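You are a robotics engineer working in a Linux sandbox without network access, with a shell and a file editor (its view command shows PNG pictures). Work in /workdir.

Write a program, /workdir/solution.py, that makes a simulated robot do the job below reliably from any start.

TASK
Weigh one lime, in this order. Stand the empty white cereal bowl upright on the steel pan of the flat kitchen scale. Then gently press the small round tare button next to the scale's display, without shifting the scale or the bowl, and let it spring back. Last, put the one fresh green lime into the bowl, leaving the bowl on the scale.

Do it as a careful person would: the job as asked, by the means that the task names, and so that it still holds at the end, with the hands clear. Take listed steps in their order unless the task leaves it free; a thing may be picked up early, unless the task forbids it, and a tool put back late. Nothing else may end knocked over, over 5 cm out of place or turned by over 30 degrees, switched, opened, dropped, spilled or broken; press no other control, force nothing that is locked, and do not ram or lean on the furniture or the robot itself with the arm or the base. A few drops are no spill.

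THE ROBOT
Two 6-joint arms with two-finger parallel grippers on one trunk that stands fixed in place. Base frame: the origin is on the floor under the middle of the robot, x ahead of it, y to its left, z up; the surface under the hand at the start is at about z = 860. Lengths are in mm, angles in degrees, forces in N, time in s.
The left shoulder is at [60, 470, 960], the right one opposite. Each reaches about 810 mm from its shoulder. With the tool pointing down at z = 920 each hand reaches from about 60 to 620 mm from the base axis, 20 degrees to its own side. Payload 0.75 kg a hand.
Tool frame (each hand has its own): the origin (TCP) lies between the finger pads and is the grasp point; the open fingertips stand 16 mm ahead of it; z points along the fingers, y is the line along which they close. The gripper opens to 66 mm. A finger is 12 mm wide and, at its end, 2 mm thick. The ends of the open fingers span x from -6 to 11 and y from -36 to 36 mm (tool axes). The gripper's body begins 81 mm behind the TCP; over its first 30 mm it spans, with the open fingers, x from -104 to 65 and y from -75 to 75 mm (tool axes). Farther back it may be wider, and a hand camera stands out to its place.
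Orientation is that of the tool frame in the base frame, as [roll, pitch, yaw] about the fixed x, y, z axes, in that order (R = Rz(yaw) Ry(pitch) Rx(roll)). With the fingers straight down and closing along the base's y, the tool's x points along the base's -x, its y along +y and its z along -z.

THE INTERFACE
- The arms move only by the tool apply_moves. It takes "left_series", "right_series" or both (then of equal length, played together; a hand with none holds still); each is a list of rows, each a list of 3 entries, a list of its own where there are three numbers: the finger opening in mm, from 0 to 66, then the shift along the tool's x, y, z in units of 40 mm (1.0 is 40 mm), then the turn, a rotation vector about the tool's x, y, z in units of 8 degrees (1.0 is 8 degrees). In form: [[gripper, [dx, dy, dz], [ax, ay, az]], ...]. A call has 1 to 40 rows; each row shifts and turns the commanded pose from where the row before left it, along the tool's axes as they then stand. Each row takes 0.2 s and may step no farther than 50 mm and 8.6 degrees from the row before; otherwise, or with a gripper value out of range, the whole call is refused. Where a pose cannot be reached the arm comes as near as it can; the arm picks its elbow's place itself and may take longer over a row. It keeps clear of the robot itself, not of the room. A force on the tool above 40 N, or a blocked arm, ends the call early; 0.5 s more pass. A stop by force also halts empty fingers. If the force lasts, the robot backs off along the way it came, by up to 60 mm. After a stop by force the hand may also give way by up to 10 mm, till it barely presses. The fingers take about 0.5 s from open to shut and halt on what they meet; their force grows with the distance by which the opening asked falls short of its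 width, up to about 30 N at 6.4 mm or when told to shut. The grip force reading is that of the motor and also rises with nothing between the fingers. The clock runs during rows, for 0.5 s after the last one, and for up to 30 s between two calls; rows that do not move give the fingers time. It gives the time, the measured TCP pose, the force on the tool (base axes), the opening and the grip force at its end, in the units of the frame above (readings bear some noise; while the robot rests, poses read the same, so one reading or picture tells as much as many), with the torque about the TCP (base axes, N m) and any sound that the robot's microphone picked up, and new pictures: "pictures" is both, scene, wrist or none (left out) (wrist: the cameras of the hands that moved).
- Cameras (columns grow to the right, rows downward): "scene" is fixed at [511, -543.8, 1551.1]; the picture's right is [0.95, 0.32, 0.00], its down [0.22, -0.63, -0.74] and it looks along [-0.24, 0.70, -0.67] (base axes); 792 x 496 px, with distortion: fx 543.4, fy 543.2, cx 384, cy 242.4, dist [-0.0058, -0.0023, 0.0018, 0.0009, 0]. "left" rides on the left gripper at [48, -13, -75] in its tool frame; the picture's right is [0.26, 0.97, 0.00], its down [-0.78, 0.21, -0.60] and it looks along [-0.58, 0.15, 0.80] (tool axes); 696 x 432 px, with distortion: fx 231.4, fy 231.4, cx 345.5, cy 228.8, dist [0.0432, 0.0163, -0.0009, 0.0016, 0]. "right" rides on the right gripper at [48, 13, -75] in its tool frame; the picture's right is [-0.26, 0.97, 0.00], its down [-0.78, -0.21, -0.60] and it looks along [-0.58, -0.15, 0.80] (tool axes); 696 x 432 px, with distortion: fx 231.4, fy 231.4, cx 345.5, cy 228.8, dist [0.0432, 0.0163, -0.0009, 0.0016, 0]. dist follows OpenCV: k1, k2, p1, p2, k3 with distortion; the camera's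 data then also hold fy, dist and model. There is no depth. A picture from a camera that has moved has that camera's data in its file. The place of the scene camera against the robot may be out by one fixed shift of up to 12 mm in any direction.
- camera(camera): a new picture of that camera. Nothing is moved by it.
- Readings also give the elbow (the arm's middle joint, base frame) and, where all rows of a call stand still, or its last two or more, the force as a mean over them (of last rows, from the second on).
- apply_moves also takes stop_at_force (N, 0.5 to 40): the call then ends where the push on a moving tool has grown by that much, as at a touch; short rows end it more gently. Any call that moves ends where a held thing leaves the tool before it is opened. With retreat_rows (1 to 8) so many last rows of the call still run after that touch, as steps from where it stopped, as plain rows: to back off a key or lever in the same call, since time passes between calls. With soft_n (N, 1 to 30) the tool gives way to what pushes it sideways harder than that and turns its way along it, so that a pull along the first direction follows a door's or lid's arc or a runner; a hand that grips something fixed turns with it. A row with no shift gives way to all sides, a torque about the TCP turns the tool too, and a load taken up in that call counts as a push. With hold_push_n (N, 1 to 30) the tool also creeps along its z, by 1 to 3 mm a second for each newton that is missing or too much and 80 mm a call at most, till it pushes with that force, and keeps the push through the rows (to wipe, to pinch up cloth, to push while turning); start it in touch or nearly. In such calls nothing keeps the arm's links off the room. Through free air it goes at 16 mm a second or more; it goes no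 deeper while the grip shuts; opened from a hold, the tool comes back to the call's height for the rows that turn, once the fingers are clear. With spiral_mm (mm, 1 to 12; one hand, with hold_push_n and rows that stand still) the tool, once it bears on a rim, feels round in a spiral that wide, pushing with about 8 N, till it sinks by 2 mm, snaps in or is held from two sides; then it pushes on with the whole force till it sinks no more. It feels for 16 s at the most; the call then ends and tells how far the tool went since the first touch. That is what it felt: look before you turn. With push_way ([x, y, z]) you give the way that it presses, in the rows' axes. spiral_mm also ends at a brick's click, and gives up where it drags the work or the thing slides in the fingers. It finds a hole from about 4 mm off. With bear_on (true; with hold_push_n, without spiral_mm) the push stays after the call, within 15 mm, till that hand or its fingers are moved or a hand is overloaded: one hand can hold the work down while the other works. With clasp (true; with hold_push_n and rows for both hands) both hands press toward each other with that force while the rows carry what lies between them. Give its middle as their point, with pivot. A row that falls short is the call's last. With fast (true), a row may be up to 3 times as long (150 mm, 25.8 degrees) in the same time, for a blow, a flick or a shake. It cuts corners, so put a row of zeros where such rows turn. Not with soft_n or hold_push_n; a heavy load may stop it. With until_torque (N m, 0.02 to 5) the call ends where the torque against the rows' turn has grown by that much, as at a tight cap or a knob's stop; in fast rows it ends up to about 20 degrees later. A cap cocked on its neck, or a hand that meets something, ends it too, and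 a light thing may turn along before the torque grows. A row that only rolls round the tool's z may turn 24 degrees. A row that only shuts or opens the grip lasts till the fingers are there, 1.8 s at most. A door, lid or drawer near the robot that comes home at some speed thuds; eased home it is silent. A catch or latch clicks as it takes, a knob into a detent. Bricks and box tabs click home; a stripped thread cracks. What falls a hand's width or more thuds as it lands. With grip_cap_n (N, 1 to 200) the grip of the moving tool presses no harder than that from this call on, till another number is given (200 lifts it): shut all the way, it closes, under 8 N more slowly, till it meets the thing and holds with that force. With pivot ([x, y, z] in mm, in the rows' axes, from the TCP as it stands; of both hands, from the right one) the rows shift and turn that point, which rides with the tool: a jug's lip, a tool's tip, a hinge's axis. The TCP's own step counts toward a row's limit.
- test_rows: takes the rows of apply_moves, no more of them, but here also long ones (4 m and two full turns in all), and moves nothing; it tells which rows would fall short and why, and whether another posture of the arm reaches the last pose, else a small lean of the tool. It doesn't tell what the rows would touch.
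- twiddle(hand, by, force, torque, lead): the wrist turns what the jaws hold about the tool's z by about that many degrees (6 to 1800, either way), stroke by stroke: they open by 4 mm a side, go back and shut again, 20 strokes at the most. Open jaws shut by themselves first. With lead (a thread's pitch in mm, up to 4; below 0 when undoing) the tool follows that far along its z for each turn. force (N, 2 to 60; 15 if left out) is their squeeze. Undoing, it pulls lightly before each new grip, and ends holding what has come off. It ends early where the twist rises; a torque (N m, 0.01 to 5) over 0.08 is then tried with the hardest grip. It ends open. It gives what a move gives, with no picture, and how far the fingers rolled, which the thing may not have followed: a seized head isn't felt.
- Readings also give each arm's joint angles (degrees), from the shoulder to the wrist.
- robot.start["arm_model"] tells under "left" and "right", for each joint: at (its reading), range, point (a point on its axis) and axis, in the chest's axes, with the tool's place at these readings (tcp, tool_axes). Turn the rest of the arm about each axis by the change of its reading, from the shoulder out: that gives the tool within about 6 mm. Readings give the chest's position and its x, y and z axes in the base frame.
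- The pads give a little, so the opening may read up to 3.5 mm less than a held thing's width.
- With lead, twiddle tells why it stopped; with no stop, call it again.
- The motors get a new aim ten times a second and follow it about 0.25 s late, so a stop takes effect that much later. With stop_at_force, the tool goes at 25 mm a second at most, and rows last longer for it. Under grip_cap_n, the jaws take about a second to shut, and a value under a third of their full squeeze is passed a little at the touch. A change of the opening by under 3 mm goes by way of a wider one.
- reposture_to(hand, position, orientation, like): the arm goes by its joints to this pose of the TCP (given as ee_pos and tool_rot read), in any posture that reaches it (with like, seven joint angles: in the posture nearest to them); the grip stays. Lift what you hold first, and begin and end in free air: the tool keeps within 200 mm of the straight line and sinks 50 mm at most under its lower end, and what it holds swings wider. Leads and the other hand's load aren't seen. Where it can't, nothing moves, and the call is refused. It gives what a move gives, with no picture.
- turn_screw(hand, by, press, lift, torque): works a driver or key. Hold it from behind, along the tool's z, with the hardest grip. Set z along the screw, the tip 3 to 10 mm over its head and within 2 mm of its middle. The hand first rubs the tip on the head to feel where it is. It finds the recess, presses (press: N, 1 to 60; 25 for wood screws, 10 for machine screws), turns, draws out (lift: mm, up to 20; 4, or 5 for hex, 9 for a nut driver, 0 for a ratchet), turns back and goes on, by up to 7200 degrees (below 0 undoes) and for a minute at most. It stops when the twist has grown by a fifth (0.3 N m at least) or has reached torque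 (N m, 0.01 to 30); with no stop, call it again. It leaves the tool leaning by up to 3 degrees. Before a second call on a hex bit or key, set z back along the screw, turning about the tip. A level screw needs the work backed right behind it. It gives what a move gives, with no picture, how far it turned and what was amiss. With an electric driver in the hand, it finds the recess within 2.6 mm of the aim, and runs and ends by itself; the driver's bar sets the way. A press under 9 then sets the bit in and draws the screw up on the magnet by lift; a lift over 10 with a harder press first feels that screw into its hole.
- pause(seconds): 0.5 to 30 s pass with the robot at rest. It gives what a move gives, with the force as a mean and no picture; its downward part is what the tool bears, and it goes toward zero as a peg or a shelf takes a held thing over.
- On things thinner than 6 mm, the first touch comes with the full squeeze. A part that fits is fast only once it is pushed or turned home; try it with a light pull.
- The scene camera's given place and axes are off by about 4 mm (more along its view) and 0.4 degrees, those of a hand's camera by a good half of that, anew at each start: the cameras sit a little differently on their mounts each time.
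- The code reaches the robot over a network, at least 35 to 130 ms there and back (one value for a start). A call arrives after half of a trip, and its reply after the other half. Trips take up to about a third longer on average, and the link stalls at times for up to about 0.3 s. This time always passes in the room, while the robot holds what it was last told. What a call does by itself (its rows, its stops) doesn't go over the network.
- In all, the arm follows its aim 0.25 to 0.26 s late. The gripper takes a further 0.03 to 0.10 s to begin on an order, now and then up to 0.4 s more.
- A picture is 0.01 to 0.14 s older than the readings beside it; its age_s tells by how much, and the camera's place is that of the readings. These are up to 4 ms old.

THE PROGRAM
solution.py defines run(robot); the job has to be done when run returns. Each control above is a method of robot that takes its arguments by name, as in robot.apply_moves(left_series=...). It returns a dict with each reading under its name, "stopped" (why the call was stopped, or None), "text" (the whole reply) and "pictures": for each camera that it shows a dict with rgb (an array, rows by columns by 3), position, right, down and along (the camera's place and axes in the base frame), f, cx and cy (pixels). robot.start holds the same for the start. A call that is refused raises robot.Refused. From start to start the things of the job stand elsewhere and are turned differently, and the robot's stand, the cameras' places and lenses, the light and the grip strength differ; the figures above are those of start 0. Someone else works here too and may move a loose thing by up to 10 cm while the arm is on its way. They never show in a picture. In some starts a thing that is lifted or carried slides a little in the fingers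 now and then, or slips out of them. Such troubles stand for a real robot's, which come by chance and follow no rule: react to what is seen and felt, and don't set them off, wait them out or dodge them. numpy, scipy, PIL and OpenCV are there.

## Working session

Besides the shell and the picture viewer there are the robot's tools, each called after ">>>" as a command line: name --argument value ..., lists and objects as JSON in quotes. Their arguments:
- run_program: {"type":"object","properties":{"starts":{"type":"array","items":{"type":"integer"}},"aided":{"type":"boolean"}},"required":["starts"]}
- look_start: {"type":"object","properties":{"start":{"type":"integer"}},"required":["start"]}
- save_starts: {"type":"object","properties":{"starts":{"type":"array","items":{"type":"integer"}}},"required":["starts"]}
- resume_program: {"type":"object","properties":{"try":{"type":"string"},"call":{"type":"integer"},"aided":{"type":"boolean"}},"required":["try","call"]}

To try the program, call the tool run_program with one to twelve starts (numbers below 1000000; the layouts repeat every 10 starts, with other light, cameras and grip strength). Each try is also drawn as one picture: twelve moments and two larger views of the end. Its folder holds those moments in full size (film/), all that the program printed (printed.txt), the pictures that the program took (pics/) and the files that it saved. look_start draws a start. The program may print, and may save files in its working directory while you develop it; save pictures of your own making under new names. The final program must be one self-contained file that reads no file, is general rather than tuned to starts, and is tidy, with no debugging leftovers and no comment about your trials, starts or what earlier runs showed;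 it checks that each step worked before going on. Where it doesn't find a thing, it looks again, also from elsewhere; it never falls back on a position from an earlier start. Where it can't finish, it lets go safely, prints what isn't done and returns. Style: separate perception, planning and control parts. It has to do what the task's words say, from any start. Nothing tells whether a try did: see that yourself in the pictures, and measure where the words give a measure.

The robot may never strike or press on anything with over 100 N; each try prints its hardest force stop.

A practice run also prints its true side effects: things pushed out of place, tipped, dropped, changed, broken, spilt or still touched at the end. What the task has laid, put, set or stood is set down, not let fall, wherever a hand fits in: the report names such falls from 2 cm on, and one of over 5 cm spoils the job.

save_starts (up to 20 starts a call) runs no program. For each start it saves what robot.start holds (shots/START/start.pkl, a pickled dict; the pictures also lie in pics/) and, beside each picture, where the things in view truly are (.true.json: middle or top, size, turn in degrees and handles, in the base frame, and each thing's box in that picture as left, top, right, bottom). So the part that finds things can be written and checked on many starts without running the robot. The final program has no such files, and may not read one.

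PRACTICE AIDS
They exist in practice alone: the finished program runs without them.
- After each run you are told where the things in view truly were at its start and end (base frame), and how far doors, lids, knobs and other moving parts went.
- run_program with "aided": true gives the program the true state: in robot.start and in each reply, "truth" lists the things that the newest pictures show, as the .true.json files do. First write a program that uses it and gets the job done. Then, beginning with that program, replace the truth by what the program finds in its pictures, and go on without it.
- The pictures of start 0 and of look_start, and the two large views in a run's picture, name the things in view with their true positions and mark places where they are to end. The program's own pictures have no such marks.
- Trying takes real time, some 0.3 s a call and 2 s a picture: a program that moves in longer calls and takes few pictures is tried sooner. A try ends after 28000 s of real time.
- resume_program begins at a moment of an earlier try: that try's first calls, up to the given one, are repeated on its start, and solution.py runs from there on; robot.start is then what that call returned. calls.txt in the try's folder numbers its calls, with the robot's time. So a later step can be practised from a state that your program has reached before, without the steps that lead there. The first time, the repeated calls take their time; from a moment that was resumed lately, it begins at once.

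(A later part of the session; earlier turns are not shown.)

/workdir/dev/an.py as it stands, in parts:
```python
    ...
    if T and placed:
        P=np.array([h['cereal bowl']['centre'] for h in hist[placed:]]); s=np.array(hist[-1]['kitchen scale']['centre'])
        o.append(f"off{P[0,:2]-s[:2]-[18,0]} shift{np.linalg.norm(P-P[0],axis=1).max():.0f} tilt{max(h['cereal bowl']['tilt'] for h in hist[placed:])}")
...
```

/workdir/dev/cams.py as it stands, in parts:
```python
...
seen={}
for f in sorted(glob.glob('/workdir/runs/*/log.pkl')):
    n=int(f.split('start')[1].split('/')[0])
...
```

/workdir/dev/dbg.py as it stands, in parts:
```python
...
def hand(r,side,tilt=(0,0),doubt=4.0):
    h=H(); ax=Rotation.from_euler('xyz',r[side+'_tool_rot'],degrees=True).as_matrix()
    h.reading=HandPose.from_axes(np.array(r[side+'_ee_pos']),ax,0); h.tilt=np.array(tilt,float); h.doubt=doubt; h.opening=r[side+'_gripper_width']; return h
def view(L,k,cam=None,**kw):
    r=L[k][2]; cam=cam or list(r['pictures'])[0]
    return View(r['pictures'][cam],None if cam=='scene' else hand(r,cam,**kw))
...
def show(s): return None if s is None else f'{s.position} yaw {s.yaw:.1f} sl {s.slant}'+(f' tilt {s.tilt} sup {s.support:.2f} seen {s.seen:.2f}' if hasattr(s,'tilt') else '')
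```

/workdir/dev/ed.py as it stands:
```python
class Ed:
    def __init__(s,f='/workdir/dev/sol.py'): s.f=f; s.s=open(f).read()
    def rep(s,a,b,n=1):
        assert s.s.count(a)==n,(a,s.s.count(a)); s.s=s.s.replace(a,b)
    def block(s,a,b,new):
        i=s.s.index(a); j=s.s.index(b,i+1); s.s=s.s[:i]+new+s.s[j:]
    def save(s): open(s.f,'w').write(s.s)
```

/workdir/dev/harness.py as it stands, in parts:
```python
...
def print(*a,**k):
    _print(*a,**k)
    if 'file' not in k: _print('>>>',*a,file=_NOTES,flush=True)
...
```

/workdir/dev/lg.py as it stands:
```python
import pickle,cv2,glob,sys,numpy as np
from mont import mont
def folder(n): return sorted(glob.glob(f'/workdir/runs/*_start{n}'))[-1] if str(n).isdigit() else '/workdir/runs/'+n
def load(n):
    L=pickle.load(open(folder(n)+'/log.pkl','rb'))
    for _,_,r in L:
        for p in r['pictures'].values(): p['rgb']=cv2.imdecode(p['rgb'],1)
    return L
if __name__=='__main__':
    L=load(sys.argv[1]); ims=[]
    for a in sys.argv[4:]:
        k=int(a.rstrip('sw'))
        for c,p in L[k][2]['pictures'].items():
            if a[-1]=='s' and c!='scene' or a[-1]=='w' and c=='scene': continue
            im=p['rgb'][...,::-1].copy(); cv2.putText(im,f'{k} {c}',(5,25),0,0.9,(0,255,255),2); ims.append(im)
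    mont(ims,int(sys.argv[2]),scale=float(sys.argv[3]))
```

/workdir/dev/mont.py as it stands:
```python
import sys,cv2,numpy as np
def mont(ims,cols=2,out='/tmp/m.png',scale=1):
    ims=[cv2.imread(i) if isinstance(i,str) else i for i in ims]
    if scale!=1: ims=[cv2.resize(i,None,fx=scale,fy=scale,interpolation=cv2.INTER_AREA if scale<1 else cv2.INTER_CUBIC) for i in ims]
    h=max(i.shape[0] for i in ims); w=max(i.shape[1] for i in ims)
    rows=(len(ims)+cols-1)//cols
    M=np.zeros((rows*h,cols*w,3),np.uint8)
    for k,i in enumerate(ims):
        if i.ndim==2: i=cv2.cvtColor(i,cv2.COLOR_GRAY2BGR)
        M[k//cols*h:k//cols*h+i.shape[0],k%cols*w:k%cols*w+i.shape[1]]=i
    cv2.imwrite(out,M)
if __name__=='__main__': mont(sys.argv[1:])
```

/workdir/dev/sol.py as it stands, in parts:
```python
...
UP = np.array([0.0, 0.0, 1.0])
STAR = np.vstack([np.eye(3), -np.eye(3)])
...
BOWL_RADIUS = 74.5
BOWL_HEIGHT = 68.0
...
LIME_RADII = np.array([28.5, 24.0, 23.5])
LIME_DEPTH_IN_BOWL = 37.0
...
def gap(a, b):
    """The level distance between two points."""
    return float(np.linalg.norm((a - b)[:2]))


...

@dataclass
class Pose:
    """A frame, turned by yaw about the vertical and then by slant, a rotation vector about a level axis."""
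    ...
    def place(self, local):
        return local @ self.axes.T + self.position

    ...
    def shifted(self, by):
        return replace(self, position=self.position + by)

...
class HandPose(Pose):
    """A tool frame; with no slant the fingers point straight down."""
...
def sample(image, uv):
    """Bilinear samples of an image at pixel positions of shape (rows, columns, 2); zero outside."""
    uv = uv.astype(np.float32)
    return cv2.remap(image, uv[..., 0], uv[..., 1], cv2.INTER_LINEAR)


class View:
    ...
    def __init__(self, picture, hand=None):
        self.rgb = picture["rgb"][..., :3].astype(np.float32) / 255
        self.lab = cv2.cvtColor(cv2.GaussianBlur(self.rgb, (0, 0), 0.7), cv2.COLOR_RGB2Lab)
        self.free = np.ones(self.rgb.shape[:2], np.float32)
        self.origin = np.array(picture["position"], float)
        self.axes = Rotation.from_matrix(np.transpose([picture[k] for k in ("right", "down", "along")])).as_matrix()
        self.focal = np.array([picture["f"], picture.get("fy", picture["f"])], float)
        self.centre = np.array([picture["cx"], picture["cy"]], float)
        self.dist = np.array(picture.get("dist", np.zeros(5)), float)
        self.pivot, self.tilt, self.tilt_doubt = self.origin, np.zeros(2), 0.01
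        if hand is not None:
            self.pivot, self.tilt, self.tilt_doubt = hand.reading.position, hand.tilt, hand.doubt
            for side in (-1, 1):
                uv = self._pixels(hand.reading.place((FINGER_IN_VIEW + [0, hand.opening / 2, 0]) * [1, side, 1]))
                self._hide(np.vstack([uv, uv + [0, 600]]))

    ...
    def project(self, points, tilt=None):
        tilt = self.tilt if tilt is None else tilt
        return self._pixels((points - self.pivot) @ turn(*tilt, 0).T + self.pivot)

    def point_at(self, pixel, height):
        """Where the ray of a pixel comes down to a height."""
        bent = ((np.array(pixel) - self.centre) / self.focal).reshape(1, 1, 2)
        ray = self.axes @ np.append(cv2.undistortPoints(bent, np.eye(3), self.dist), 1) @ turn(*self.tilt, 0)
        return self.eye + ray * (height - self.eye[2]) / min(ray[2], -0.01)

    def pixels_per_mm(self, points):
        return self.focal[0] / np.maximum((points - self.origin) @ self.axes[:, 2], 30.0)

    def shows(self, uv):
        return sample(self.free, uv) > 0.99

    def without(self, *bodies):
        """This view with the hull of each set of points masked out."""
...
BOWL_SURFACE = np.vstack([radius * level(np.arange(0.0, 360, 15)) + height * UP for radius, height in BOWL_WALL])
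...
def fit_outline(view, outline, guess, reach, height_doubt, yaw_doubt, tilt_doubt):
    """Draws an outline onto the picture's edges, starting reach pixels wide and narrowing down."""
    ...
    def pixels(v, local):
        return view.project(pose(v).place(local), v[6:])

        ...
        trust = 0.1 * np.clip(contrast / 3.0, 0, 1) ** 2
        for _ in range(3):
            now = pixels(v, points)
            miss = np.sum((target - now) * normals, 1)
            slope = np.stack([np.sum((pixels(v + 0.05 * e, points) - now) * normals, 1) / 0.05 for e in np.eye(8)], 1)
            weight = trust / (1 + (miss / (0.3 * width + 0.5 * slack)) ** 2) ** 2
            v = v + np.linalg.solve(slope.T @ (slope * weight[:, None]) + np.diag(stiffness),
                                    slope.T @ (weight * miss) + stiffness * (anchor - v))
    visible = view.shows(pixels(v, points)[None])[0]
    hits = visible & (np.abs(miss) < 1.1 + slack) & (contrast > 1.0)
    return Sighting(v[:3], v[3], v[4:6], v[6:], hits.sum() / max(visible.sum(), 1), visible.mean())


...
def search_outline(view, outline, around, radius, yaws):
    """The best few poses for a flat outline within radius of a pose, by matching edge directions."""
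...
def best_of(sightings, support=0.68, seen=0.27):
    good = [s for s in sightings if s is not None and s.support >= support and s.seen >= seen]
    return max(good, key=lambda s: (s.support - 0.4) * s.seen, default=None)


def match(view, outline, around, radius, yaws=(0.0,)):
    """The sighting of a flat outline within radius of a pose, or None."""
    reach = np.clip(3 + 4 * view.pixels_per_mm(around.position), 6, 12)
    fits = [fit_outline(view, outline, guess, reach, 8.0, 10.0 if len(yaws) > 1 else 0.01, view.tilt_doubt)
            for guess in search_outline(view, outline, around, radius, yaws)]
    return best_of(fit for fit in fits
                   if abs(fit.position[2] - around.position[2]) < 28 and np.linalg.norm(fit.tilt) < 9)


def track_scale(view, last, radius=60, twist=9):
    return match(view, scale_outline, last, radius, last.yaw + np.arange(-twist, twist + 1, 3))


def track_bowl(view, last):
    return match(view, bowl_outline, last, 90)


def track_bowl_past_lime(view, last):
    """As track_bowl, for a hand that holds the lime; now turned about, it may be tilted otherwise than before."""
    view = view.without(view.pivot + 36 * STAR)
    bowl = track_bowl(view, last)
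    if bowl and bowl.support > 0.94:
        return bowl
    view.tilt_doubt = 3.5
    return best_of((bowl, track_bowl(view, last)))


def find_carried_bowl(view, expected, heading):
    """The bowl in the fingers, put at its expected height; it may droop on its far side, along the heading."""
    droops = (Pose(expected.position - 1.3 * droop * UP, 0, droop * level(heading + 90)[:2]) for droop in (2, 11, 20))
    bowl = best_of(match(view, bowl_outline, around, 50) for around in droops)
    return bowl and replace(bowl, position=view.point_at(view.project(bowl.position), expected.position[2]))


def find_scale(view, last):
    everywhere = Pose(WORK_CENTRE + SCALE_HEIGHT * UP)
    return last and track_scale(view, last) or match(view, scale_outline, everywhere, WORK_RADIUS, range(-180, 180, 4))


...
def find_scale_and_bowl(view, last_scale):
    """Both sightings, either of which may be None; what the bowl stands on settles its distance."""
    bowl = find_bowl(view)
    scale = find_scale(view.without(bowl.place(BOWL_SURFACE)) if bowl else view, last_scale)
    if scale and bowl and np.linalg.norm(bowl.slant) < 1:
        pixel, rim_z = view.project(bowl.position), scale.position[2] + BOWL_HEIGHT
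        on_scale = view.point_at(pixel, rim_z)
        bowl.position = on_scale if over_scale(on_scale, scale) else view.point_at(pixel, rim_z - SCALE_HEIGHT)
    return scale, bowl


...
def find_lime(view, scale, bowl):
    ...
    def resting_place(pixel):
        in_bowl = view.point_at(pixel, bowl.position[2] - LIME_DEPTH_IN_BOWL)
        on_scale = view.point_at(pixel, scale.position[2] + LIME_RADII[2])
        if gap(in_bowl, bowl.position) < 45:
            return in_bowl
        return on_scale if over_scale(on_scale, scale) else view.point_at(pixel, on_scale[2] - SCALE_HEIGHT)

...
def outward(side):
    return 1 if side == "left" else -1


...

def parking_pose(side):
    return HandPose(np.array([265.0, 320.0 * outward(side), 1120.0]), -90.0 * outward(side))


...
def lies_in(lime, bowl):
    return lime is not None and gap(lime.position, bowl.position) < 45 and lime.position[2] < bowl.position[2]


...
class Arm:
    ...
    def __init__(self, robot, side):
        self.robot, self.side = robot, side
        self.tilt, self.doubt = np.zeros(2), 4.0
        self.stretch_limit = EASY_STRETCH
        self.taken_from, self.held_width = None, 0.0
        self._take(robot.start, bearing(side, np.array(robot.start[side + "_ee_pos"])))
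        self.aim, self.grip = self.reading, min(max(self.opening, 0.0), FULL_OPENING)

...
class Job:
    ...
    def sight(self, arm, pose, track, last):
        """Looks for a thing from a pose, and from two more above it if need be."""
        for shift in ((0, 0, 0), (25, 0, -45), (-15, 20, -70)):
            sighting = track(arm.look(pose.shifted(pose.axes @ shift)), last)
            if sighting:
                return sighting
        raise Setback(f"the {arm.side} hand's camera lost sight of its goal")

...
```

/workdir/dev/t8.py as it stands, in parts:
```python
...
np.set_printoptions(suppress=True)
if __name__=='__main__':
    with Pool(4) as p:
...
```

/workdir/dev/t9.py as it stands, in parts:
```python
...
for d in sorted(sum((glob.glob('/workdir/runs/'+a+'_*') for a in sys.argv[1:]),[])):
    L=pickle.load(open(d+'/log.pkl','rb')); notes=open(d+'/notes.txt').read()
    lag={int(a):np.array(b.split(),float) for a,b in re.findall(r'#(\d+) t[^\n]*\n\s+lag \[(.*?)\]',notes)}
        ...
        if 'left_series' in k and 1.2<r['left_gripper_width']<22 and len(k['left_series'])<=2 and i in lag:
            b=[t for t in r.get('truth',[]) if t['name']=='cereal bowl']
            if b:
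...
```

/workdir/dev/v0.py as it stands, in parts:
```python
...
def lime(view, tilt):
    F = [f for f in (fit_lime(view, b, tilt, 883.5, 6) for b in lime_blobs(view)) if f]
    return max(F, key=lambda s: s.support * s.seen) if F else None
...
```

View /tmp/m.png

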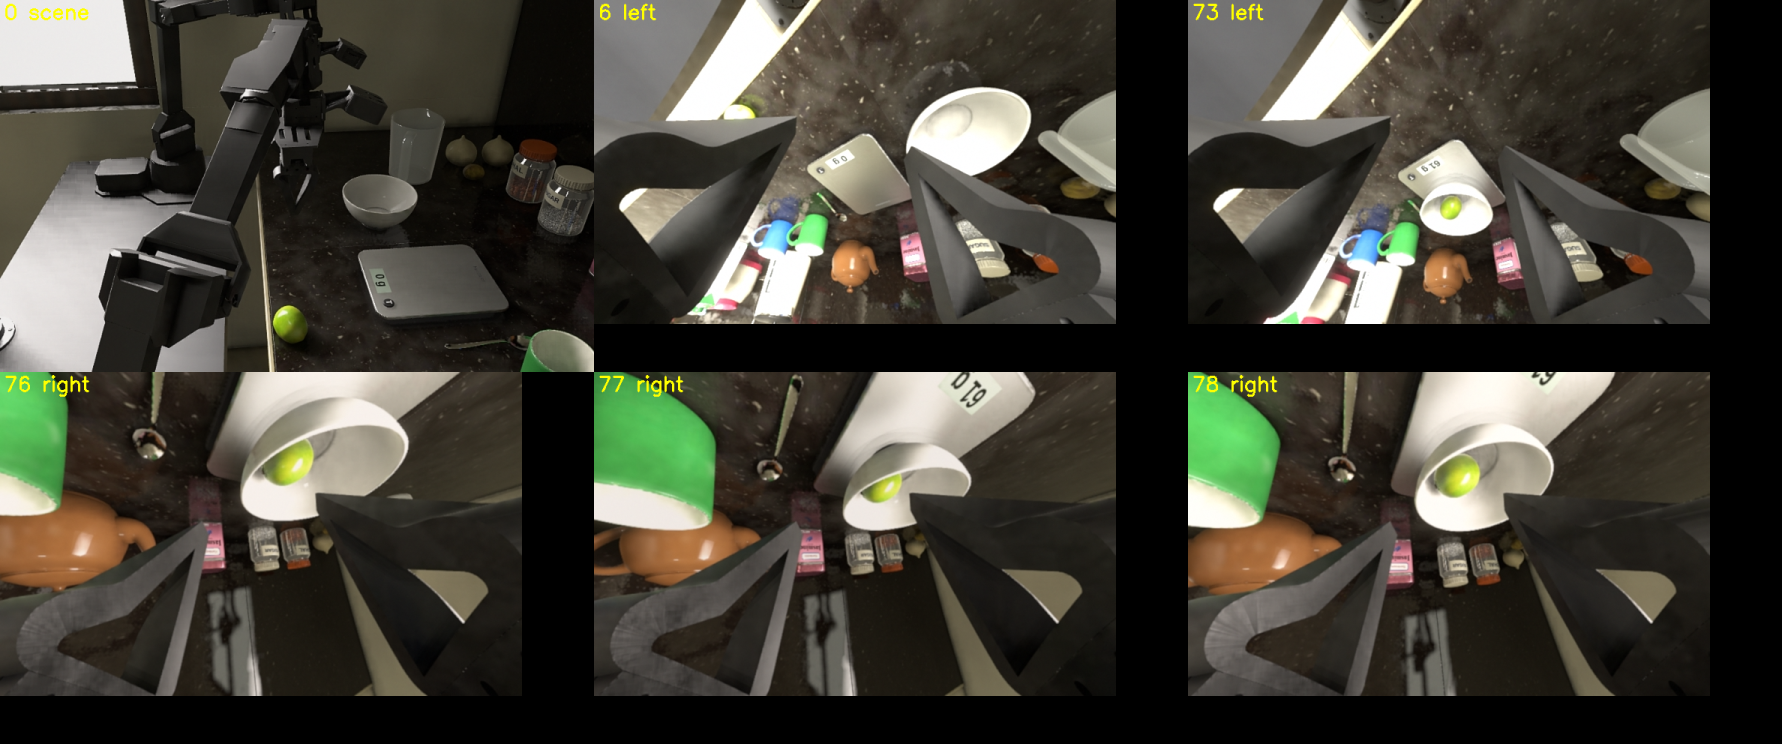

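```bash
cd /workdir/dev; cp sol.py sol_v9.py; cat > p4.py <<'E'
from ed import Ed
e=Ed()
e.rep("HandPose(np.array([265.0, 320.0 * outward(side), 1120.0]), -90.0 * outward(side))","HandPose(np.array([150.0, 235.0 * outward(side), 1120.0]), -115.0 * outward(side))")
e.rep('''def parking_pose(side):
''','''def parking_pose(side):
    """Drawn back behind the counter's edge, out of the other arm's way and the scene camera's view."""
''')
e.rep('''        self.free = np.ones(self.rgb.shape[:2], np.float32)
''','''        self.glare = cv2.erode((self.rgb.min(-1) > 0.94).astype(np.float32), np.ones((5, 5)))
        self.free = np.ones(self.rgb.shape[:2], np.float32)
''')
e.rep('''        self.pivot, self.tilt, self.tilt_doubt = self.origin, np.zeros(2), 0.01
        if hand is not None:
            self.pivot, self.tilt, self.tilt_doubt = hand.reading.position, hand.tilt, hand.doubt
''','''        self.pivot, self.tilt, self.tilt_doubts = self.origin, np.zeros(2), [0.01]
        if hand is not None:
            self.pivot, self.tilt, self.tilt_doubts = hand.reading.position, hand.tilt, sorted({hand.doubt, TILT_DOUBT})
''')
e.rep('''@dataclass
class Sighting(Pose):''','''TILT_DOUBT = 4.0
GOOD_SUPPORT = 0.92


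@dataclass
class Sighting(Pose):''')
e.rep("np.zeros(2), 4.0\n        self.stretch_limit","np.zeros(2), TILT_DOUBT\n        self.stretch_limit")
e.rep('''    visible = view.shows(pixels(v, points)[None])[0]
''','''    uv = pixels(v, points)[None]
    visible = (view.shows(uv) & (sample(view.glare, uv) < 0.5))[0]
''')
e.block('def match(view','def find_carried_bowl','''def match(view, outline, around, radius, yaws=(0.0,)):
    """The sighting of a flat outline within radius of a pose, or None; a poor fit frees the hand's tilt."""
    reach = np.clip(3 + 4 * view.pixels_per_mm(around.position), 6, 12)
    guesses, best = search_outline(view, outline, around, radius, yaws), None
    for doubt in view.tilt_doubts:
        fits = [fit_outline(view, outline, guess, reach, 8.0, 10.0 if len(yaws) > 1 else 0.01, doubt)
                for guess in guesses]
        best = best_of([best] + [fit for fit in fits
                                 if abs(fit.position[2] - around.position[2]) < 28 and np.linalg.norm(fit.tilt) < 10])
        if best and best.support > GOOD_SUPPORT:
            break
    return best


def track(view, outline, last, radius, yaws=(0.0,)):
    """As match, and also above and below the last sighting while the fit is poor."""
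    best = None
    for rise in (0, -14, 14):
        best = best_of((best, match(view, outline, last.shifted(rise * UP), radius, yaws)))
        if best and best.support > 0.82:
            break
    return best


def track_scale(view, last, radius=60, twist=9):
    return track(view, scale_outline, last, radius, last.yaw + np.arange(-twist, twist + 1, 3))


def track_bowl(view, last):
    return track(view, bowl_outline, last, 90)


def track_bowl_past_lime(view, last):
    """As track_bowl, for a hand that holds the lime."""
    return track_bowl(view.without(view.pivot + 36 * STAR), last)


''')
e.rep('''    if scale and bowl and np.linalg.norm(bowl.slant) < 1:
        pixel, rim_z = view.project(bowl.position), scale.position[2] + BOWL_HEIGHT
''','''    if scale:
        view.tilt = scale.tilt
    if scale and bowl and np.linalg.norm(bowl.slant) < 1:
        pixel, rim_z = view.project(bowl.position, bowl.tilt), scale.position[2] + BOWL_HEIGHT
''')
e.rep('''    """Both sightings, either of which may be None; what the bowl stands on settles its distance."""''','''    """Both sightings, either of which may be None; the scale levels the view and settles the bowl's distance."""''')
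e.rep('''        in_bowl = view.point_at(pixel, bowl.position[2] - LIME_DEPTH_IN_BOWL)
        on_scale = view.point_at(pixel, scale.position[2] + LIME_RADII[2])
        if gap(in_bowl, bowl.position) < 45:
            return in_bowl
''','''        if gap(view.point_at(pixel, bowl.position[2]), bowl.position) < BOWL_RADIUS:
            return view.point_at(pixel, bowl.position[2] - LIME_DEPTH_IN_BOWL)
        on_scale = view.point_at(pixel, scale.position[2] + LIME_RADII[2])
''')
e.rep("gap(lime.position, bowl.position) < 45 and","gap(lime.position, bowl.position) < 62 and")
e.rep('''        """Looks for a thing from a pose, and from two more above it if need be."""
        for shift in ((0, 0, 0), (25, 0, -45), (-15, 20, -70)):''','''        """Looks for a thing from a pose, and from others above it if need be."""
        for shift in ((0, 0, 0), (10, 0, -30), (-15, 25, -65), (30, -35, -90)):''')
e.save()
E
python3 p4.py; grep -n "track\b" sol.py; cat > t10.py <<'E'
import sys,glob,re,os
from multiprocessing import Pool
from dbg import *
def one(d):
    n=os.path.basename(d); L=load(n); out=[]; tilt={'left':None,'right':None}; scene={}; cnt=0
    for line in open(d+'/notes.txt'):
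        m=re.match(r'#(\d+) ',line)
        if m: k=int(m.group(1)); continue
        m=re.match(r'\s+(track_scale|track_bowl): (None|\[(.*?)\] yaw (\S+) slant \[.*?\] tilt \[(.*?)\] sup (\S+) seen (\S+))',line)
        if not m: continue
        r=L[k][2]; cam=list(r['pictures'])[0]
        if cam=='scene' or scene.get('k')==k: continue
        scene['k']=k; cnt+=1
        if cnt>16: break
        tr={t['name']:t for t in r['truth']}
        for j in range(k,-1,-1):
            for t in L[j][2].get('truth',[]): tr.setdefault(t['name'],t)
        bowl=Pose(np.array(tr['cereal bowl']['centre'])+34*UP); first=tilt[cam] is None
        v=view(L,k,tilt=(0,0) if first else tilt[cam],doubt=4.0 if first else 1.2)
        res=[]
        for off in ([(10,-10,22),(-10,10,-14)] if first else [(3,3,3)]):
            if m.group(1)=='track_scale':
                s=track_scale(v.without(bowl.shifted(np.array(off)).place(BOWL_SURFACE)),Pose(np.array(tr['kitchen scale']['centre'])+9*UP+off,0.0 if first else scene.get(cam,0)))
                if s: scene[cam]=s.yaw
            else: s=(track_bowl_past_lime if 35<r[cam+'_gripper_width']<50 else track_bowl)(v,bowl.shifted(np.array(off)))
            res.append(s)
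        for s in res:
            if s: tilt[cam]=s.tilt
            ref=None if m.group(2)=='None' else np.array(m.group(3).split(),float)
            if s is None or ref is None or np.linalg.norm(s.position-ref)>5 or s.support<0.8: out.append(f'{n} #{k} {m.group(1)} first={first} {show(s)} | was {m.group(2)[:200]}')
    return '\n'.join(out)
if __name__=='__main__':
    with Pool(2) as p:
        for o in p.imap(one,sorted(sum((glob.glob('/workdir/runs/'+a+'*') for a in sys.argv[1:]),[]))):
            if o: print(re.sub(r' sl(ant)? \[ ?-?0\. +-?0\.\]','',o),flush=True)
E
time python3 t10.py 013 012
```

```text
377:def track(view, outline, last, radius, yaws=(0.0,)):
388:    return track(view, scale_outline, last, radius, last.yaw + np.arange(-twist, twist + 1, 3))
392:    return track(view, bowl_outline, last, 90)
963:    def sight(self, arm, pose, track, last):
966:            sighting = track(arm.look(pose.shifted(pose.axes @ shift)), last)
977:    def close_in(self, arm, track, sighting, plan, distances):
987:            last, sighting = sighting, self.sight(arm, pose.backed(distances[stage]), track, sighting)
988:            if track is not track_lime:
1059:        track = self.scale_tracker(arm)
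1064:        scale, _ = self.close_in(arm, track, self.as_felt_by(arm, self.scale), plan, (130,))
1067:        scale, press = self.close_in(arm, track, scale, plan, (60, 28))
1080:            scale = track(view, scale) or scale
012_start13 #6 track_scale first=True [532.2  40.  872.1] yaw 2.1 tilt [-2.  -2.5] sup 0.90 seen 0.94 | was [535.8  34.5 882.7] yaw 1.6 tilt [ 0.3 -1.5] sup 0.99 seen 0.93
012_start13 #7 track_bowl first=False [495.2 237.4 927.5] yaw -0.0 tilt [-1. -2.] sup 0.94 seen 0.85 | was [491.5 235.4 934.2] yaw 0.0 tilt [ 0.8 -1.6] sup 0.95 seen 0.85
012_start13 #8 track_bowl first=False [495.2 234.8 930.3] yaw 0.0 tilt [-0.5 -1.5] sup 0.95 seen 0.81 | was [490.6 234.4 933.9] yaw -0.0 tilt [ 0.8 -1.7] sup 0.95 seen 0.81
012_start18 #41 track_scale first=True [531.6  11.8 878.7] yaw -6.2 tilt [-1.1  2.1] sup 0.88 seen 0.64 | was [530.2  14.1 883.7] yaw -6.3 tilt [-2.5  2. ] sup 0.86 seen 0.68
012_start18 #41 track_scale first=True [532.7   8.6 871.2] yaw -6.3 tilt [0.9 1.8] sup 0.90 seen 0.59 | was [530.2  14.1 883.7] yaw -6.3 tilt [-2.5  2. ] sup 0.86 seen 0.68
012_start18 #62 track_bowl first=False [545.7   9.2 934.1] yaw -0.0 tilt [1.4 2.8] sup 1.00 seen 0.55 | was [537.6  14.3 941.8] yaw 0.0 tilt [-2.1  1.6] sup 0.71 seen 0.56
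012_start18 #63 track_bowl first=False [547.5   8.8 934.4] yaw -0.0 tilt [1.9 3.1] sup 1.00 seen 0.39 | was None
012_start18 #64 track_bowl first=False [546.4   9.7 934.8] yaw 0.0 tilt [1.9 3.6] sup 1.00 seen 0.55 | was [539.7  15.8 938.3] yaw -0.0 tilt [-1.9  1.6] sup 0.84 seen 0.53
012_start18 #65 track_bowl first=False [548.7  10.3 935.4] yaw 0.0 tilt [2.1 4. ] sup 1.00 seen 0.41 | was [546.6  15.  935.1] yaw -0.0 tilt [-1.5  1.6] sup 0.89 seen 0.41
012_start24 #6 track_scale first=True [480.8 -23.5 894.3] yaw 0.2 tilt [-1.  1.] sup 0.83 seen 0.98 | was [479.3 -19.5 882.4] yaw 0.4 tilt [-3.4  0.7] sup 0.97 seen 0.98
012_start24 #34 track_scale first=True [485.  -30.6 871.4] yaw -1.6 tilt [-0.5 -0.1] sup 0.91 seen 0.64 | was [485.9 -28.2 876.5] yaw -1.5 tilt [-1.9  0.8] sup 0.92 seen 0.67
012_start26 #34 track_scale first=True [471.6 -35.7 873.7] yaw -0.9 tilt [-0.1 -0.3] sup 0.90 seen 0.63 | was [473.  -34.  879.1] yaw -0.5 tilt [-1.1  1.1] sup 0.93 seen 0.64
012_start27 #6 track_scale first=True [478.6 -33.3 892.7] yaw -0.1 tilt [-0.7 -0.7] sup 0.85 seen 0.98 | was [477.  -28.7 880.2] yaw 0.2 tilt [-3.2 -0.8] sup 1.00 seen 0.98
012_start27 #37 track_scale first=True [487.7 -20.5 872. ] yaw 0.6 tilt [1.5 0. ] sup 0.88 seen 0.59 | was [482.5 -16.9 883.8] yaw 0.2 tilt [-1.4 -1. ] sup 0.96 seen 0.61
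012_start28 #6 track_scale first=True [530.3  27.  888.1] yaw 0.6 tilt [-2.1  0.1] sup 0.95 seen 0.79 | was [527.7  29.  883.9] yaw 0.8 tilt [-2.9 -0.6] sup 0.84 seen 0.92
012_start28 #38 track_scale first=True [534.2  10.1 870.9] yaw -6.9 tilt [0.8 1.1] sup 0.88 seen 0.60 | was [533.4  10.9 880.3] yaw -6.7 tilt [-0.4  2. ] sup 0.94 seen 0.59
012_start28 #40 track_scale first=False None | was None
012_start28 #41 track_scale first=False None | was None
012_start29 #7 track_bowl first=False [436.4 181.7 927.4] yaw 0.0 tilt [ 1.2 -0.3] sup 0.95 seen 0.84 | was [441.6 180.4 924. ] yaw 0.0 tilt [0.7 0.1] sup 0.93 seen 0.87
012_start29 #34 track_scale first=True [470.  -23.9 886.7] yaw -1.2 tilt [-1.3 -0.8] sup 0.91 seen 0.63 | was [471.4 -25.4 881.3] yaw -1.1 tilt [ 0.2 -0.9] sup 0.98 seen 0.59
012_start29 #34 track_scale first=True [472.3 -26.9 876.5] yaw -1.0 tilt [ 1.5 -1.1] sup 0.98 seen 0.59 | was [471.4 -25.4 881.3] yaw -1.1 tilt [ 0.2 -0.9] sup 0.98 seen 0.59
012_start30 #6 track_scale first=True [530.8  36.4 871.1] yaw 2.9 tilt [-2.  1.] sup 1.00 seen 0.90 | was [532.3  28.  883.4] yaw 2.5 tilt [1.2 1.3] sup 0.88 seen 0.89
012_start30 #34 track_scale first=True [531.8  24.5 868.7] yaw 1.5 tilt [-2.6  0.1] sup 0.93 seen 0.62 | was [530.8  28.1 877.2] yaw 1.3 tilt [-4.9  0.5] sup 0.93 seen 0.65
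012_start31 #11 track_bowl first=False [370.9 179.6 933.4] yaw -0.0 tilt [-2.7  1.6] sup 0.93 seen 0.72 | was [375.1 175.2 935.7] yaw -0.0 tilt [-1.9  2.6] sup 0.84 seen 0.87
012_start31 #38 track_scale first=True [473.1  -4.5 895.2] yaw 1.4 tilt [-1.6  0.4] sup 0.84 seen 0.42 | was [476.2  -5.  884.4] yaw 1.0 tilt [0.5 0.3] sup 0.79 seen 0.47
012_start31 #60 track_bowl first=False [495.5 -19.  948.5] yaw 0.0 tilt [ 3.5 -1.1] sup 0.98 seen 0.42 | was [497.9 -14.8 950.3] yaw 0.0 tilt [1.3 0.2] sup 0.94 seen 0.42
012_start32 #8 track_bowl first=False [433.8 182.3 937.3] yaw -0.0 tilt [-0.7 -1.7] sup 0.97 seen 0.66 | was [437.7 179.4 940.7] yaw -0.0 tilt [-0.  -0.2] sup 0.87 seen 0.81
012_start32 #34 track_scale first=True [479.5 -31.2 873.2] yaw -3.9 tilt [2.  0.4] sup 0.89 seen 0.53 | was [478.  -29.2 879.3] yaw -3.9 tilt [0.4 0.4] sup 0.91 seen 0.56
012_start5 #37 track_scale first=True [530.1 -14.  872.4] yaw 2.5 tilt [ 0.5 -1.1] sup 0.94 seen 0.57 | was [530.1 -12.  879.4] yaw 2.4 tilt [-1.1 -0.4] sup 0.93 seen 0.59
012_start9 #6 track_scale first=True [475.8 -14.3 875.3] yaw -0.9 tilt [ 0.  -0.9] sup 0.99 seen 0.88 | was [478.6 -16.4 879.9] yaw -1.2 tilt [ 0.9 -0.2] sup 0.94 seen 0.92
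012_start9 #7 track_bowl first=False [440.  178.1 934.4] yaw -0.0 tilt [2.2 0.8] sup 0.92 seen 0.86 | was [441.1 179.7 929.5] yaw -0.0 tilt [1.1 0.3] sup 0.86 seen 0.86
012_start9 #34 track_scale first=True [479.4 -24.4 872.4] yaw -0.6 tilt [ 1.7 -0.5] sup 0.92 seen 0.49 | was [479.1 -22.7 879.1] yaw -0.6 tilt [0.2 0.1] sup 0.88 seen 0.55
013_start18 #34 track_scale first=True [532.3   8.9 870.8] yaw -6.3 tilt [0.8 1.6] sup 0.93 seen 0.56 | was [530.   13.1 880.4] yaw -6.4 tilt [-1.7  1.8] sup 0.81 seen 0.67
013_start18 #36 track_scale first=False None | was None
013_start18 #37 track_scale first=False None | was None
013_start18 #58 track_bowl first=False [546.9   5.1 935.4] yaw 0.0 tilt [1.2 3.2] sup 0.93 seen 0.52 | was [540.4   8.1 938.6] yaw 0.0 tilt [-1.   1.5] sup 0.75 seen 0.51
013_start33 #6 track_scale first=True [531.3  23.6 890.5] yaw 1.4 tilt [ 3.1 -1.3] sup 0.89 seen 0.89 | was [531.9  30.1 880.6] yaw 1.6 tilt [ 0.5 -1. ] sup 1.00 seen 0.90
013_start33 #6 track_scale first=True [527.9  33.6 875. ] yaw 2.0 tilt [-0.7 -2. ] sup 1.00 seen 0.90 | was [531.9  30.1 880.6] yaw 1.6 tilt [ 0.5 -1. ] sup 1.00 seen 0.90
013_start33 #38 track_scale first=True [528.5  33.3 882.8] yaw -0.0 tilt [0.5 0.2] sup 0.93 seen 0.49 | was [525.5  31.3 888.6] yaw 0.0 tilt [ 0.4 -0.3] sup 0.84 seen 0.50
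013_start34 #6 track_scale first=True [480.3 -23.9 890.8] yaw -0.1 tilt [-2.4  1.5] sup 0.90 seen 0.81 | was [477.8 -20.8 885.1] yaw 0.3 tilt [-3.6  0.9] sup 0.90 seen 0.93
013_start34 #8 track_bowl first=False [442.5 182.3 932.4] yaw 0.0 tilt [-4.4  0.4] sup 0.88 seen 0.82 | was [442.4 180.6 937.8] yaw 0.0 tilt [-3.3  1.5] sup 0.88 seen 0.81
013_start34 #11 track_bowl first=False [396.3 253.3 934.6] yaw 0.0 tilt [-3.9 -0.3] sup 0.97 seen 0.78 | was [402.1 250.1 939. ] yaw 0.0 tilt [-3.1  1.5] sup 0.89 seen 0.85
013_start34 #12 track_bowl first=False [397.3 254.2 933.9] yaw 0.0 tilt [-3.7 -0.5] sup 0.97 seen 0.77 | was [401.5 252.4 938.1] yaw 0.0 tilt [-3.3  1.4] sup 0.88 seen 0.81
013_start34 #37 track_scale first=True [481.5 -24.7 889.2] yaw -1.8 tilt [-4.2  0.2] sup 0.86 seen 0.63 | was [484.  -26.5 883.6] yaw -1.7 tilt [-2.6  0.7] sup 0.95 seen 0.62
013_start34 #37 track_scale first=True [485.6 -30.7 872.5] yaw -1.9 tilt [0.1 0.2] sup 0.92 seen 0.60 | was [484.  -26.5 883.6] yaw -1.7 tilt [-2.6  0.7] sup 0.95 seen 0.62
013_start35 #33 track_scale first=True [530.4 -17.6 875. ] yaw 2.1 tilt [ 0.7 -0.7] sup 0.93 seen 0.58 | was [530.  -14.5 884.9] yaw 2.0 tilt [-1.5  0.2] sup 0.92 seen 0.59
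013_start36 #7 track_bowl first=False [434.3 179.9 926.3] yaw 0.0 tilt [1.6 0.2] sup 0.93 seen 0.74 | was [439.7 174.4 928. ] yaw 0.0 tilt [2.6 1.3] sup 0.82 seen 0.84
013_start36 #8 track_bowl first=False [436.4 180.2 926.9] yaw 0.0 tilt [1.9 0.3] sup 0.96 seen 0.68 | was [440.2 176.6 930.4] yaw -0.0 tilt [2.9 1.8] sup 0.87 seen 0.81
013_start36 #32 track_scale first=True [468.8 -24.8 888.3] yaw -0.6 tilt [-4.   0.5] sup 0.86 seen 0.62 | was [472.5 -27.5 879.3] yaw -0.5 tilt [-1.4  1.4] sup 0.94 seen 0.60
013_start36 #32 track_scale first=True [473.2 -29.  874.2] yaw -0.4 tilt [-0.1  1.1] sup 0.93 seen 0.58 | was [472.5 -27.5 879.3] yaw -0.5 tilt [-1.4  1.4] sup 0.94 seen 0.60
013_start37 #6 track_scale first=True [482.9 -28.7 888. ] yaw 0.0 tilt [-2.5  0.1] sup 0.97 seen 0.92 | was [479.8 -26.4 883.8] yaw 0.2 tilt [-3.4 -0.8] sup 0.92 seen 0.97
013_start37 #7 track_bowl first=False [437.9 176.  934.1] yaw 0.0 tilt [-3.1 -1.7] sup 0.93 seen 0.78 | was [442.4 173.5 936.3] yaw 0.0 tilt [-2.7 -0.5] sup 0.90 seen 0.84
013_start37 #9 track_bowl first=False [441.1 175.1 931. ] yaw 0.0 tilt [-3.5 -2. ] sup 0.93 seen 0.78 | was [440.5 173.2 936.7] yaw 0.0 tilt [-2.  -0.8] sup 0.92 seen 0.77
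013_start37 #33 track_scale first=True [489.4 -17.4 869.8] yaw 1.5 tilt [ 1.5 -0.4] sup 0.88 seen 0.55 | was [488.  -15.9 881.1] yaw 1.1 tilt [-0.7  0.3] sup 0.88 seen 0.57
013_start37 #34 track_scale first=False [477.8 -15.  876.9] yaw 0.2 tilt [-1.  -3.7] sup 0.94 seen 0.59 | was [482.9 -14.  876.6] yaw 0.8 tilt [-0.8 -0. ] sup 0.91 seen 0.61
013_start37 #44 track_scale first=False [478.7 -14.5 876. ] yaw -0.1 tilt [-1. -4.] sup 0.97 seen 0.71 | was [485.  -14.7 875.5] yaw 0.1 tilt [-0.7 -0.7] sup 0.97 seen 0.72
013_start37 #55 track_bowl first=False [496.1 -11.9 943.6] yaw 0.0 tilt [-1.2 -4. ] sup 0.96 seen 0.43 | was [503.4 -11.8 944. ] yaw 0.0 tilt [-0.7 -0.5] sup 1.00 seen 0.45
013_start37 #56 track_bowl first=False [495.7 -10.1 945.5] yaw -0.0 tilt [-2.5 -4. ] sup 0.94 seen 0.41 | was [501.4 -11.7 944.9] yaw -0.0 tilt [-0.8 -0.4] sup 0.98 seen 0.39
013_start38 #6 track_scale first=True [528.3  18.1 892.3] yaw 0.5 tilt [ 0.2 -0.6] sup 0.88 seen 0.92 | was [528.3  25.  880.9] yaw 0.8 tilt [-2.8 -0.4] sup 1.00 seen 0.93
013_start38 #36 track_scale first=False None | was None
013_start38 #37 track_scale first=False None | was None
013_start38 #57 track_bowl first=False [552.5   5.6 938.2] yaw 0.0 tilt [1.7 5.3] sup 1.00 seen 0.49 | was [542.1   9.3 940. ] yaw 0.0 tilt [-1.1  1.8] sup 0.73 seen 0.47
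013_start39 #11 track_bowl first=False [489.2 137.6 927.5] yaw 0.0 tilt [1.6 0.4] sup 0.91 seen 0.86 | was [484.4 140.7 926.1] yaw 0.0 tilt [ 1.1 -0.6] sup 0.95 seen 0.86
013_start39 #40 track_scale first=True [471.2 -22.6 888.5] yaw -1.3 tilt [-1.4 -1. ] sup 0.91 seen 0.61 | was [473.3 -24.3 882.8] yaw -1.3 tilt [ 0.2 -0.9] sup 0.95 seen 0.58
013_start39 #40 track_scale first=True [476.3 -27.  875.9] yaw -1.2 tilt [ 2.2 -0.4] sup 0.89 seen 0.57 | was [473.3 -24.3 882.8] yaw -1.3 tilt [ 0.2 -0.9] sup 0.95 seen 0.58
013_start40 #6 track_scale first=True [531.6  28.  893.4] yaw 2.5 tilt [2.7 0.8] sup 0.89 seen 0.89 | was [535.   37.  880.1] yaw 2.4 tilt [-1.1  1.9] sup 0.99 seen 0.90
013_start40 #6 track_scale first=True [531.4  40.3 874.3] yaw 2.8 tilt [-2.3  0.9] sup 1.00 seen 0.90 | was [535.   37.  880.1] yaw 2.4 tilt [-1.1  1.9] sup 0.99 seen 0.90
013_start40 #7 track_bowl first=False [490.7 239.4 928.9] yaw 0.0 tilt [-1.8  0.8] sup 0.94 seen 0.73 | was [495.3 235.7 932.6] yaw -0.0 tilt [-0.8  2.1] sup 0.92 seen 0.84
013_start40 #37 track_scale first=True [528.6  23.9 875.9] yaw 1.7 tilt [-3.7  0.7] sup 0.90 seen 0.61 | was None
013_start40 #37 track_scale first=True [529.5  21.5 870.2] yaw 1.8 tilt [-2.3  0.5] sup 0.95 seen 0.56 | was None
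013_start40 #38 track_scale first=False [528.6  22.6 874.6] yaw 2.0 tilt [-3.1  0.8] sup 0.98 seen 0.54 | was None
013_start40 #39 track_scale first=False [531.6  23.3 876.2] yaw 1.2 tilt [-3.7  0.7] sup 0.96 seen 0.65 | was None
013_start40 #43 track_scale first=False [528.1  24.2 875.7] yaw 1.8 tilt [-3.7  0.6] sup 0.94 seen 0.56 | was None
013_start40 #44 track_scale first=False [527.8  24.6 876.9] yaw 1.9 tilt [-3.9  0.7] sup 0.97 seen 0.53 | was None
013_start40 #45 track_scale first=False [531.2  24.8 877.3] yaw 1.1 tilt [-4.2  0.6] sup 0.95 seen 0.63 | was None
013_start40 #49 track_scale first=False [527.8  24.4 876.4] yaw 1.6 tilt [-4.   0.6] sup 0.95 seen 0.54 | was None
013_start40 #50 track_scale first=False [527.4  24.5 877.9] yaw 1.7 tilt [-4.1  0.6] sup 0.99 seen 0.54 | was None
013_start40 #51 track_scale first=False [530.9  25.  877.1] yaw 1.1 tilt [-4.2  0.6] sup 0.98 seen 0.67 | was None
013_start41 #6 track_scale first=True [479.5 -23.2 893.8] yaw 1.4 tilt [0.1 1.8] sup 0.87 seen 0.92 | was [481.4 -16.3 880.9] yaw 1.4 tilt [-3.   2.6] sup 1.00 seen 0.93
013_start41 #6 track_scale first=True [478.4 -14.3 877. ] yaw 1.7 tilt [-3.8  1.8] sup 1.00 seen 0.93 | was [481.4 -16.3 880.9] yaw 1.4 tilt [-3.   2.6] sup 1.00 seen 0.93
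013_start41 #33 track_scale first=True [472.6  -6.8 895.8] yaw 0.6 tilt [-0.3 -0.6] sup 0.84 seen 0.48 | was [473.   -9.  890.2] yaw 0.3 tilt [ 1.3 -1. ] sup 0.90 seen 0.46
013_start41 #33 track_scale first=True [474.  -10.  884.4] yaw 0.0 tilt [ 2.4 -1.4] sup 0.87 seen 0.45 | was [473.   -9.  890.2] yaw 0.3 tilt [ 1.3 -1. ] sup 0.90 seen 0.46
013_start42 #6 track_scale first=True [479.2 -25.9 892.8] yaw -0.6 tilt [ 1.5 -1. ] sup 0.86 seen 0.94 | was [477.7 -21.4 881.1] yaw -0.3 tilt [-0.9 -1.1] sup 0.98 seen 0.95
013_start42 #6 track_scale first=True [474.6 -16.3 870.8] yaw 0.1 tilt [-3.1 -1.6] sup 0.86 seen 0.95 | was [477.7 -21.4 881.1] yaw -0.3 tilt [-0.9 -1.1] sup 0.98 seen 0.95
013_start42 #33 track_scale first=True [474.3 -34.3 873.1] yaw -3.9 tilt [1.8 0.4] sup 0.93 seen 0.61 | was [473.1 -31.8 879.9] yaw -3.9 tilt [0.1 0.6] sup 0.95 seen 0.63
013_start42 #35 track_scale first=False [480.5 -39.  875.2] yaw -4.6 tilt [ 2.5 -0.3] sup 0.79 seen 0.36 | was [480.8 -39.  876.3] yaw -5.2 tilt [0.8 0.1] sup 0.70 seen 0.37
013_start43 #9 track_scale first=True [533.3  24.7 892.8] yaw 1.8 tilt [ 3.2 -1.7] sup 0.85 seen 0.88 | was [533.1  30.6 878.8] yaw 1.7 tilt [ 0.  -1.6] sup 0.92 seen 0.94
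013_start43 #39 track_scale first=True [529.3  37.1 885.2] yaw 1.0 tilt [-0.3  1.7] sup 0.89 seen 0.52 | was [527.6  34.  881.2] yaw 0.3 tilt [1.1 0.4] sup 0.90 seen 0.50
013_start43 #39 track_scale first=True [530.1  38.1 879.6] yaw 0.5 tilt [-0.2  1.1] sup 0.89 seen 0.48 | was [527.6  34.  881.2] yaw 0.3 tilt [1.1 0.4] sup 0.90 seen 0.50
013_start43 #73 track_scale first=False [530.4  32.4 883. ] yaw 2.0 tilt [ 0.9 -1.9] sup 0.98 seen 0.64 | was [541.4  27.1 888. ] yaw 2.7 tilt [2.1 0.7] sup 0.88 seen 0.64
real	1m18.370s
user	2m33.164s
sys	0m0.959s
```

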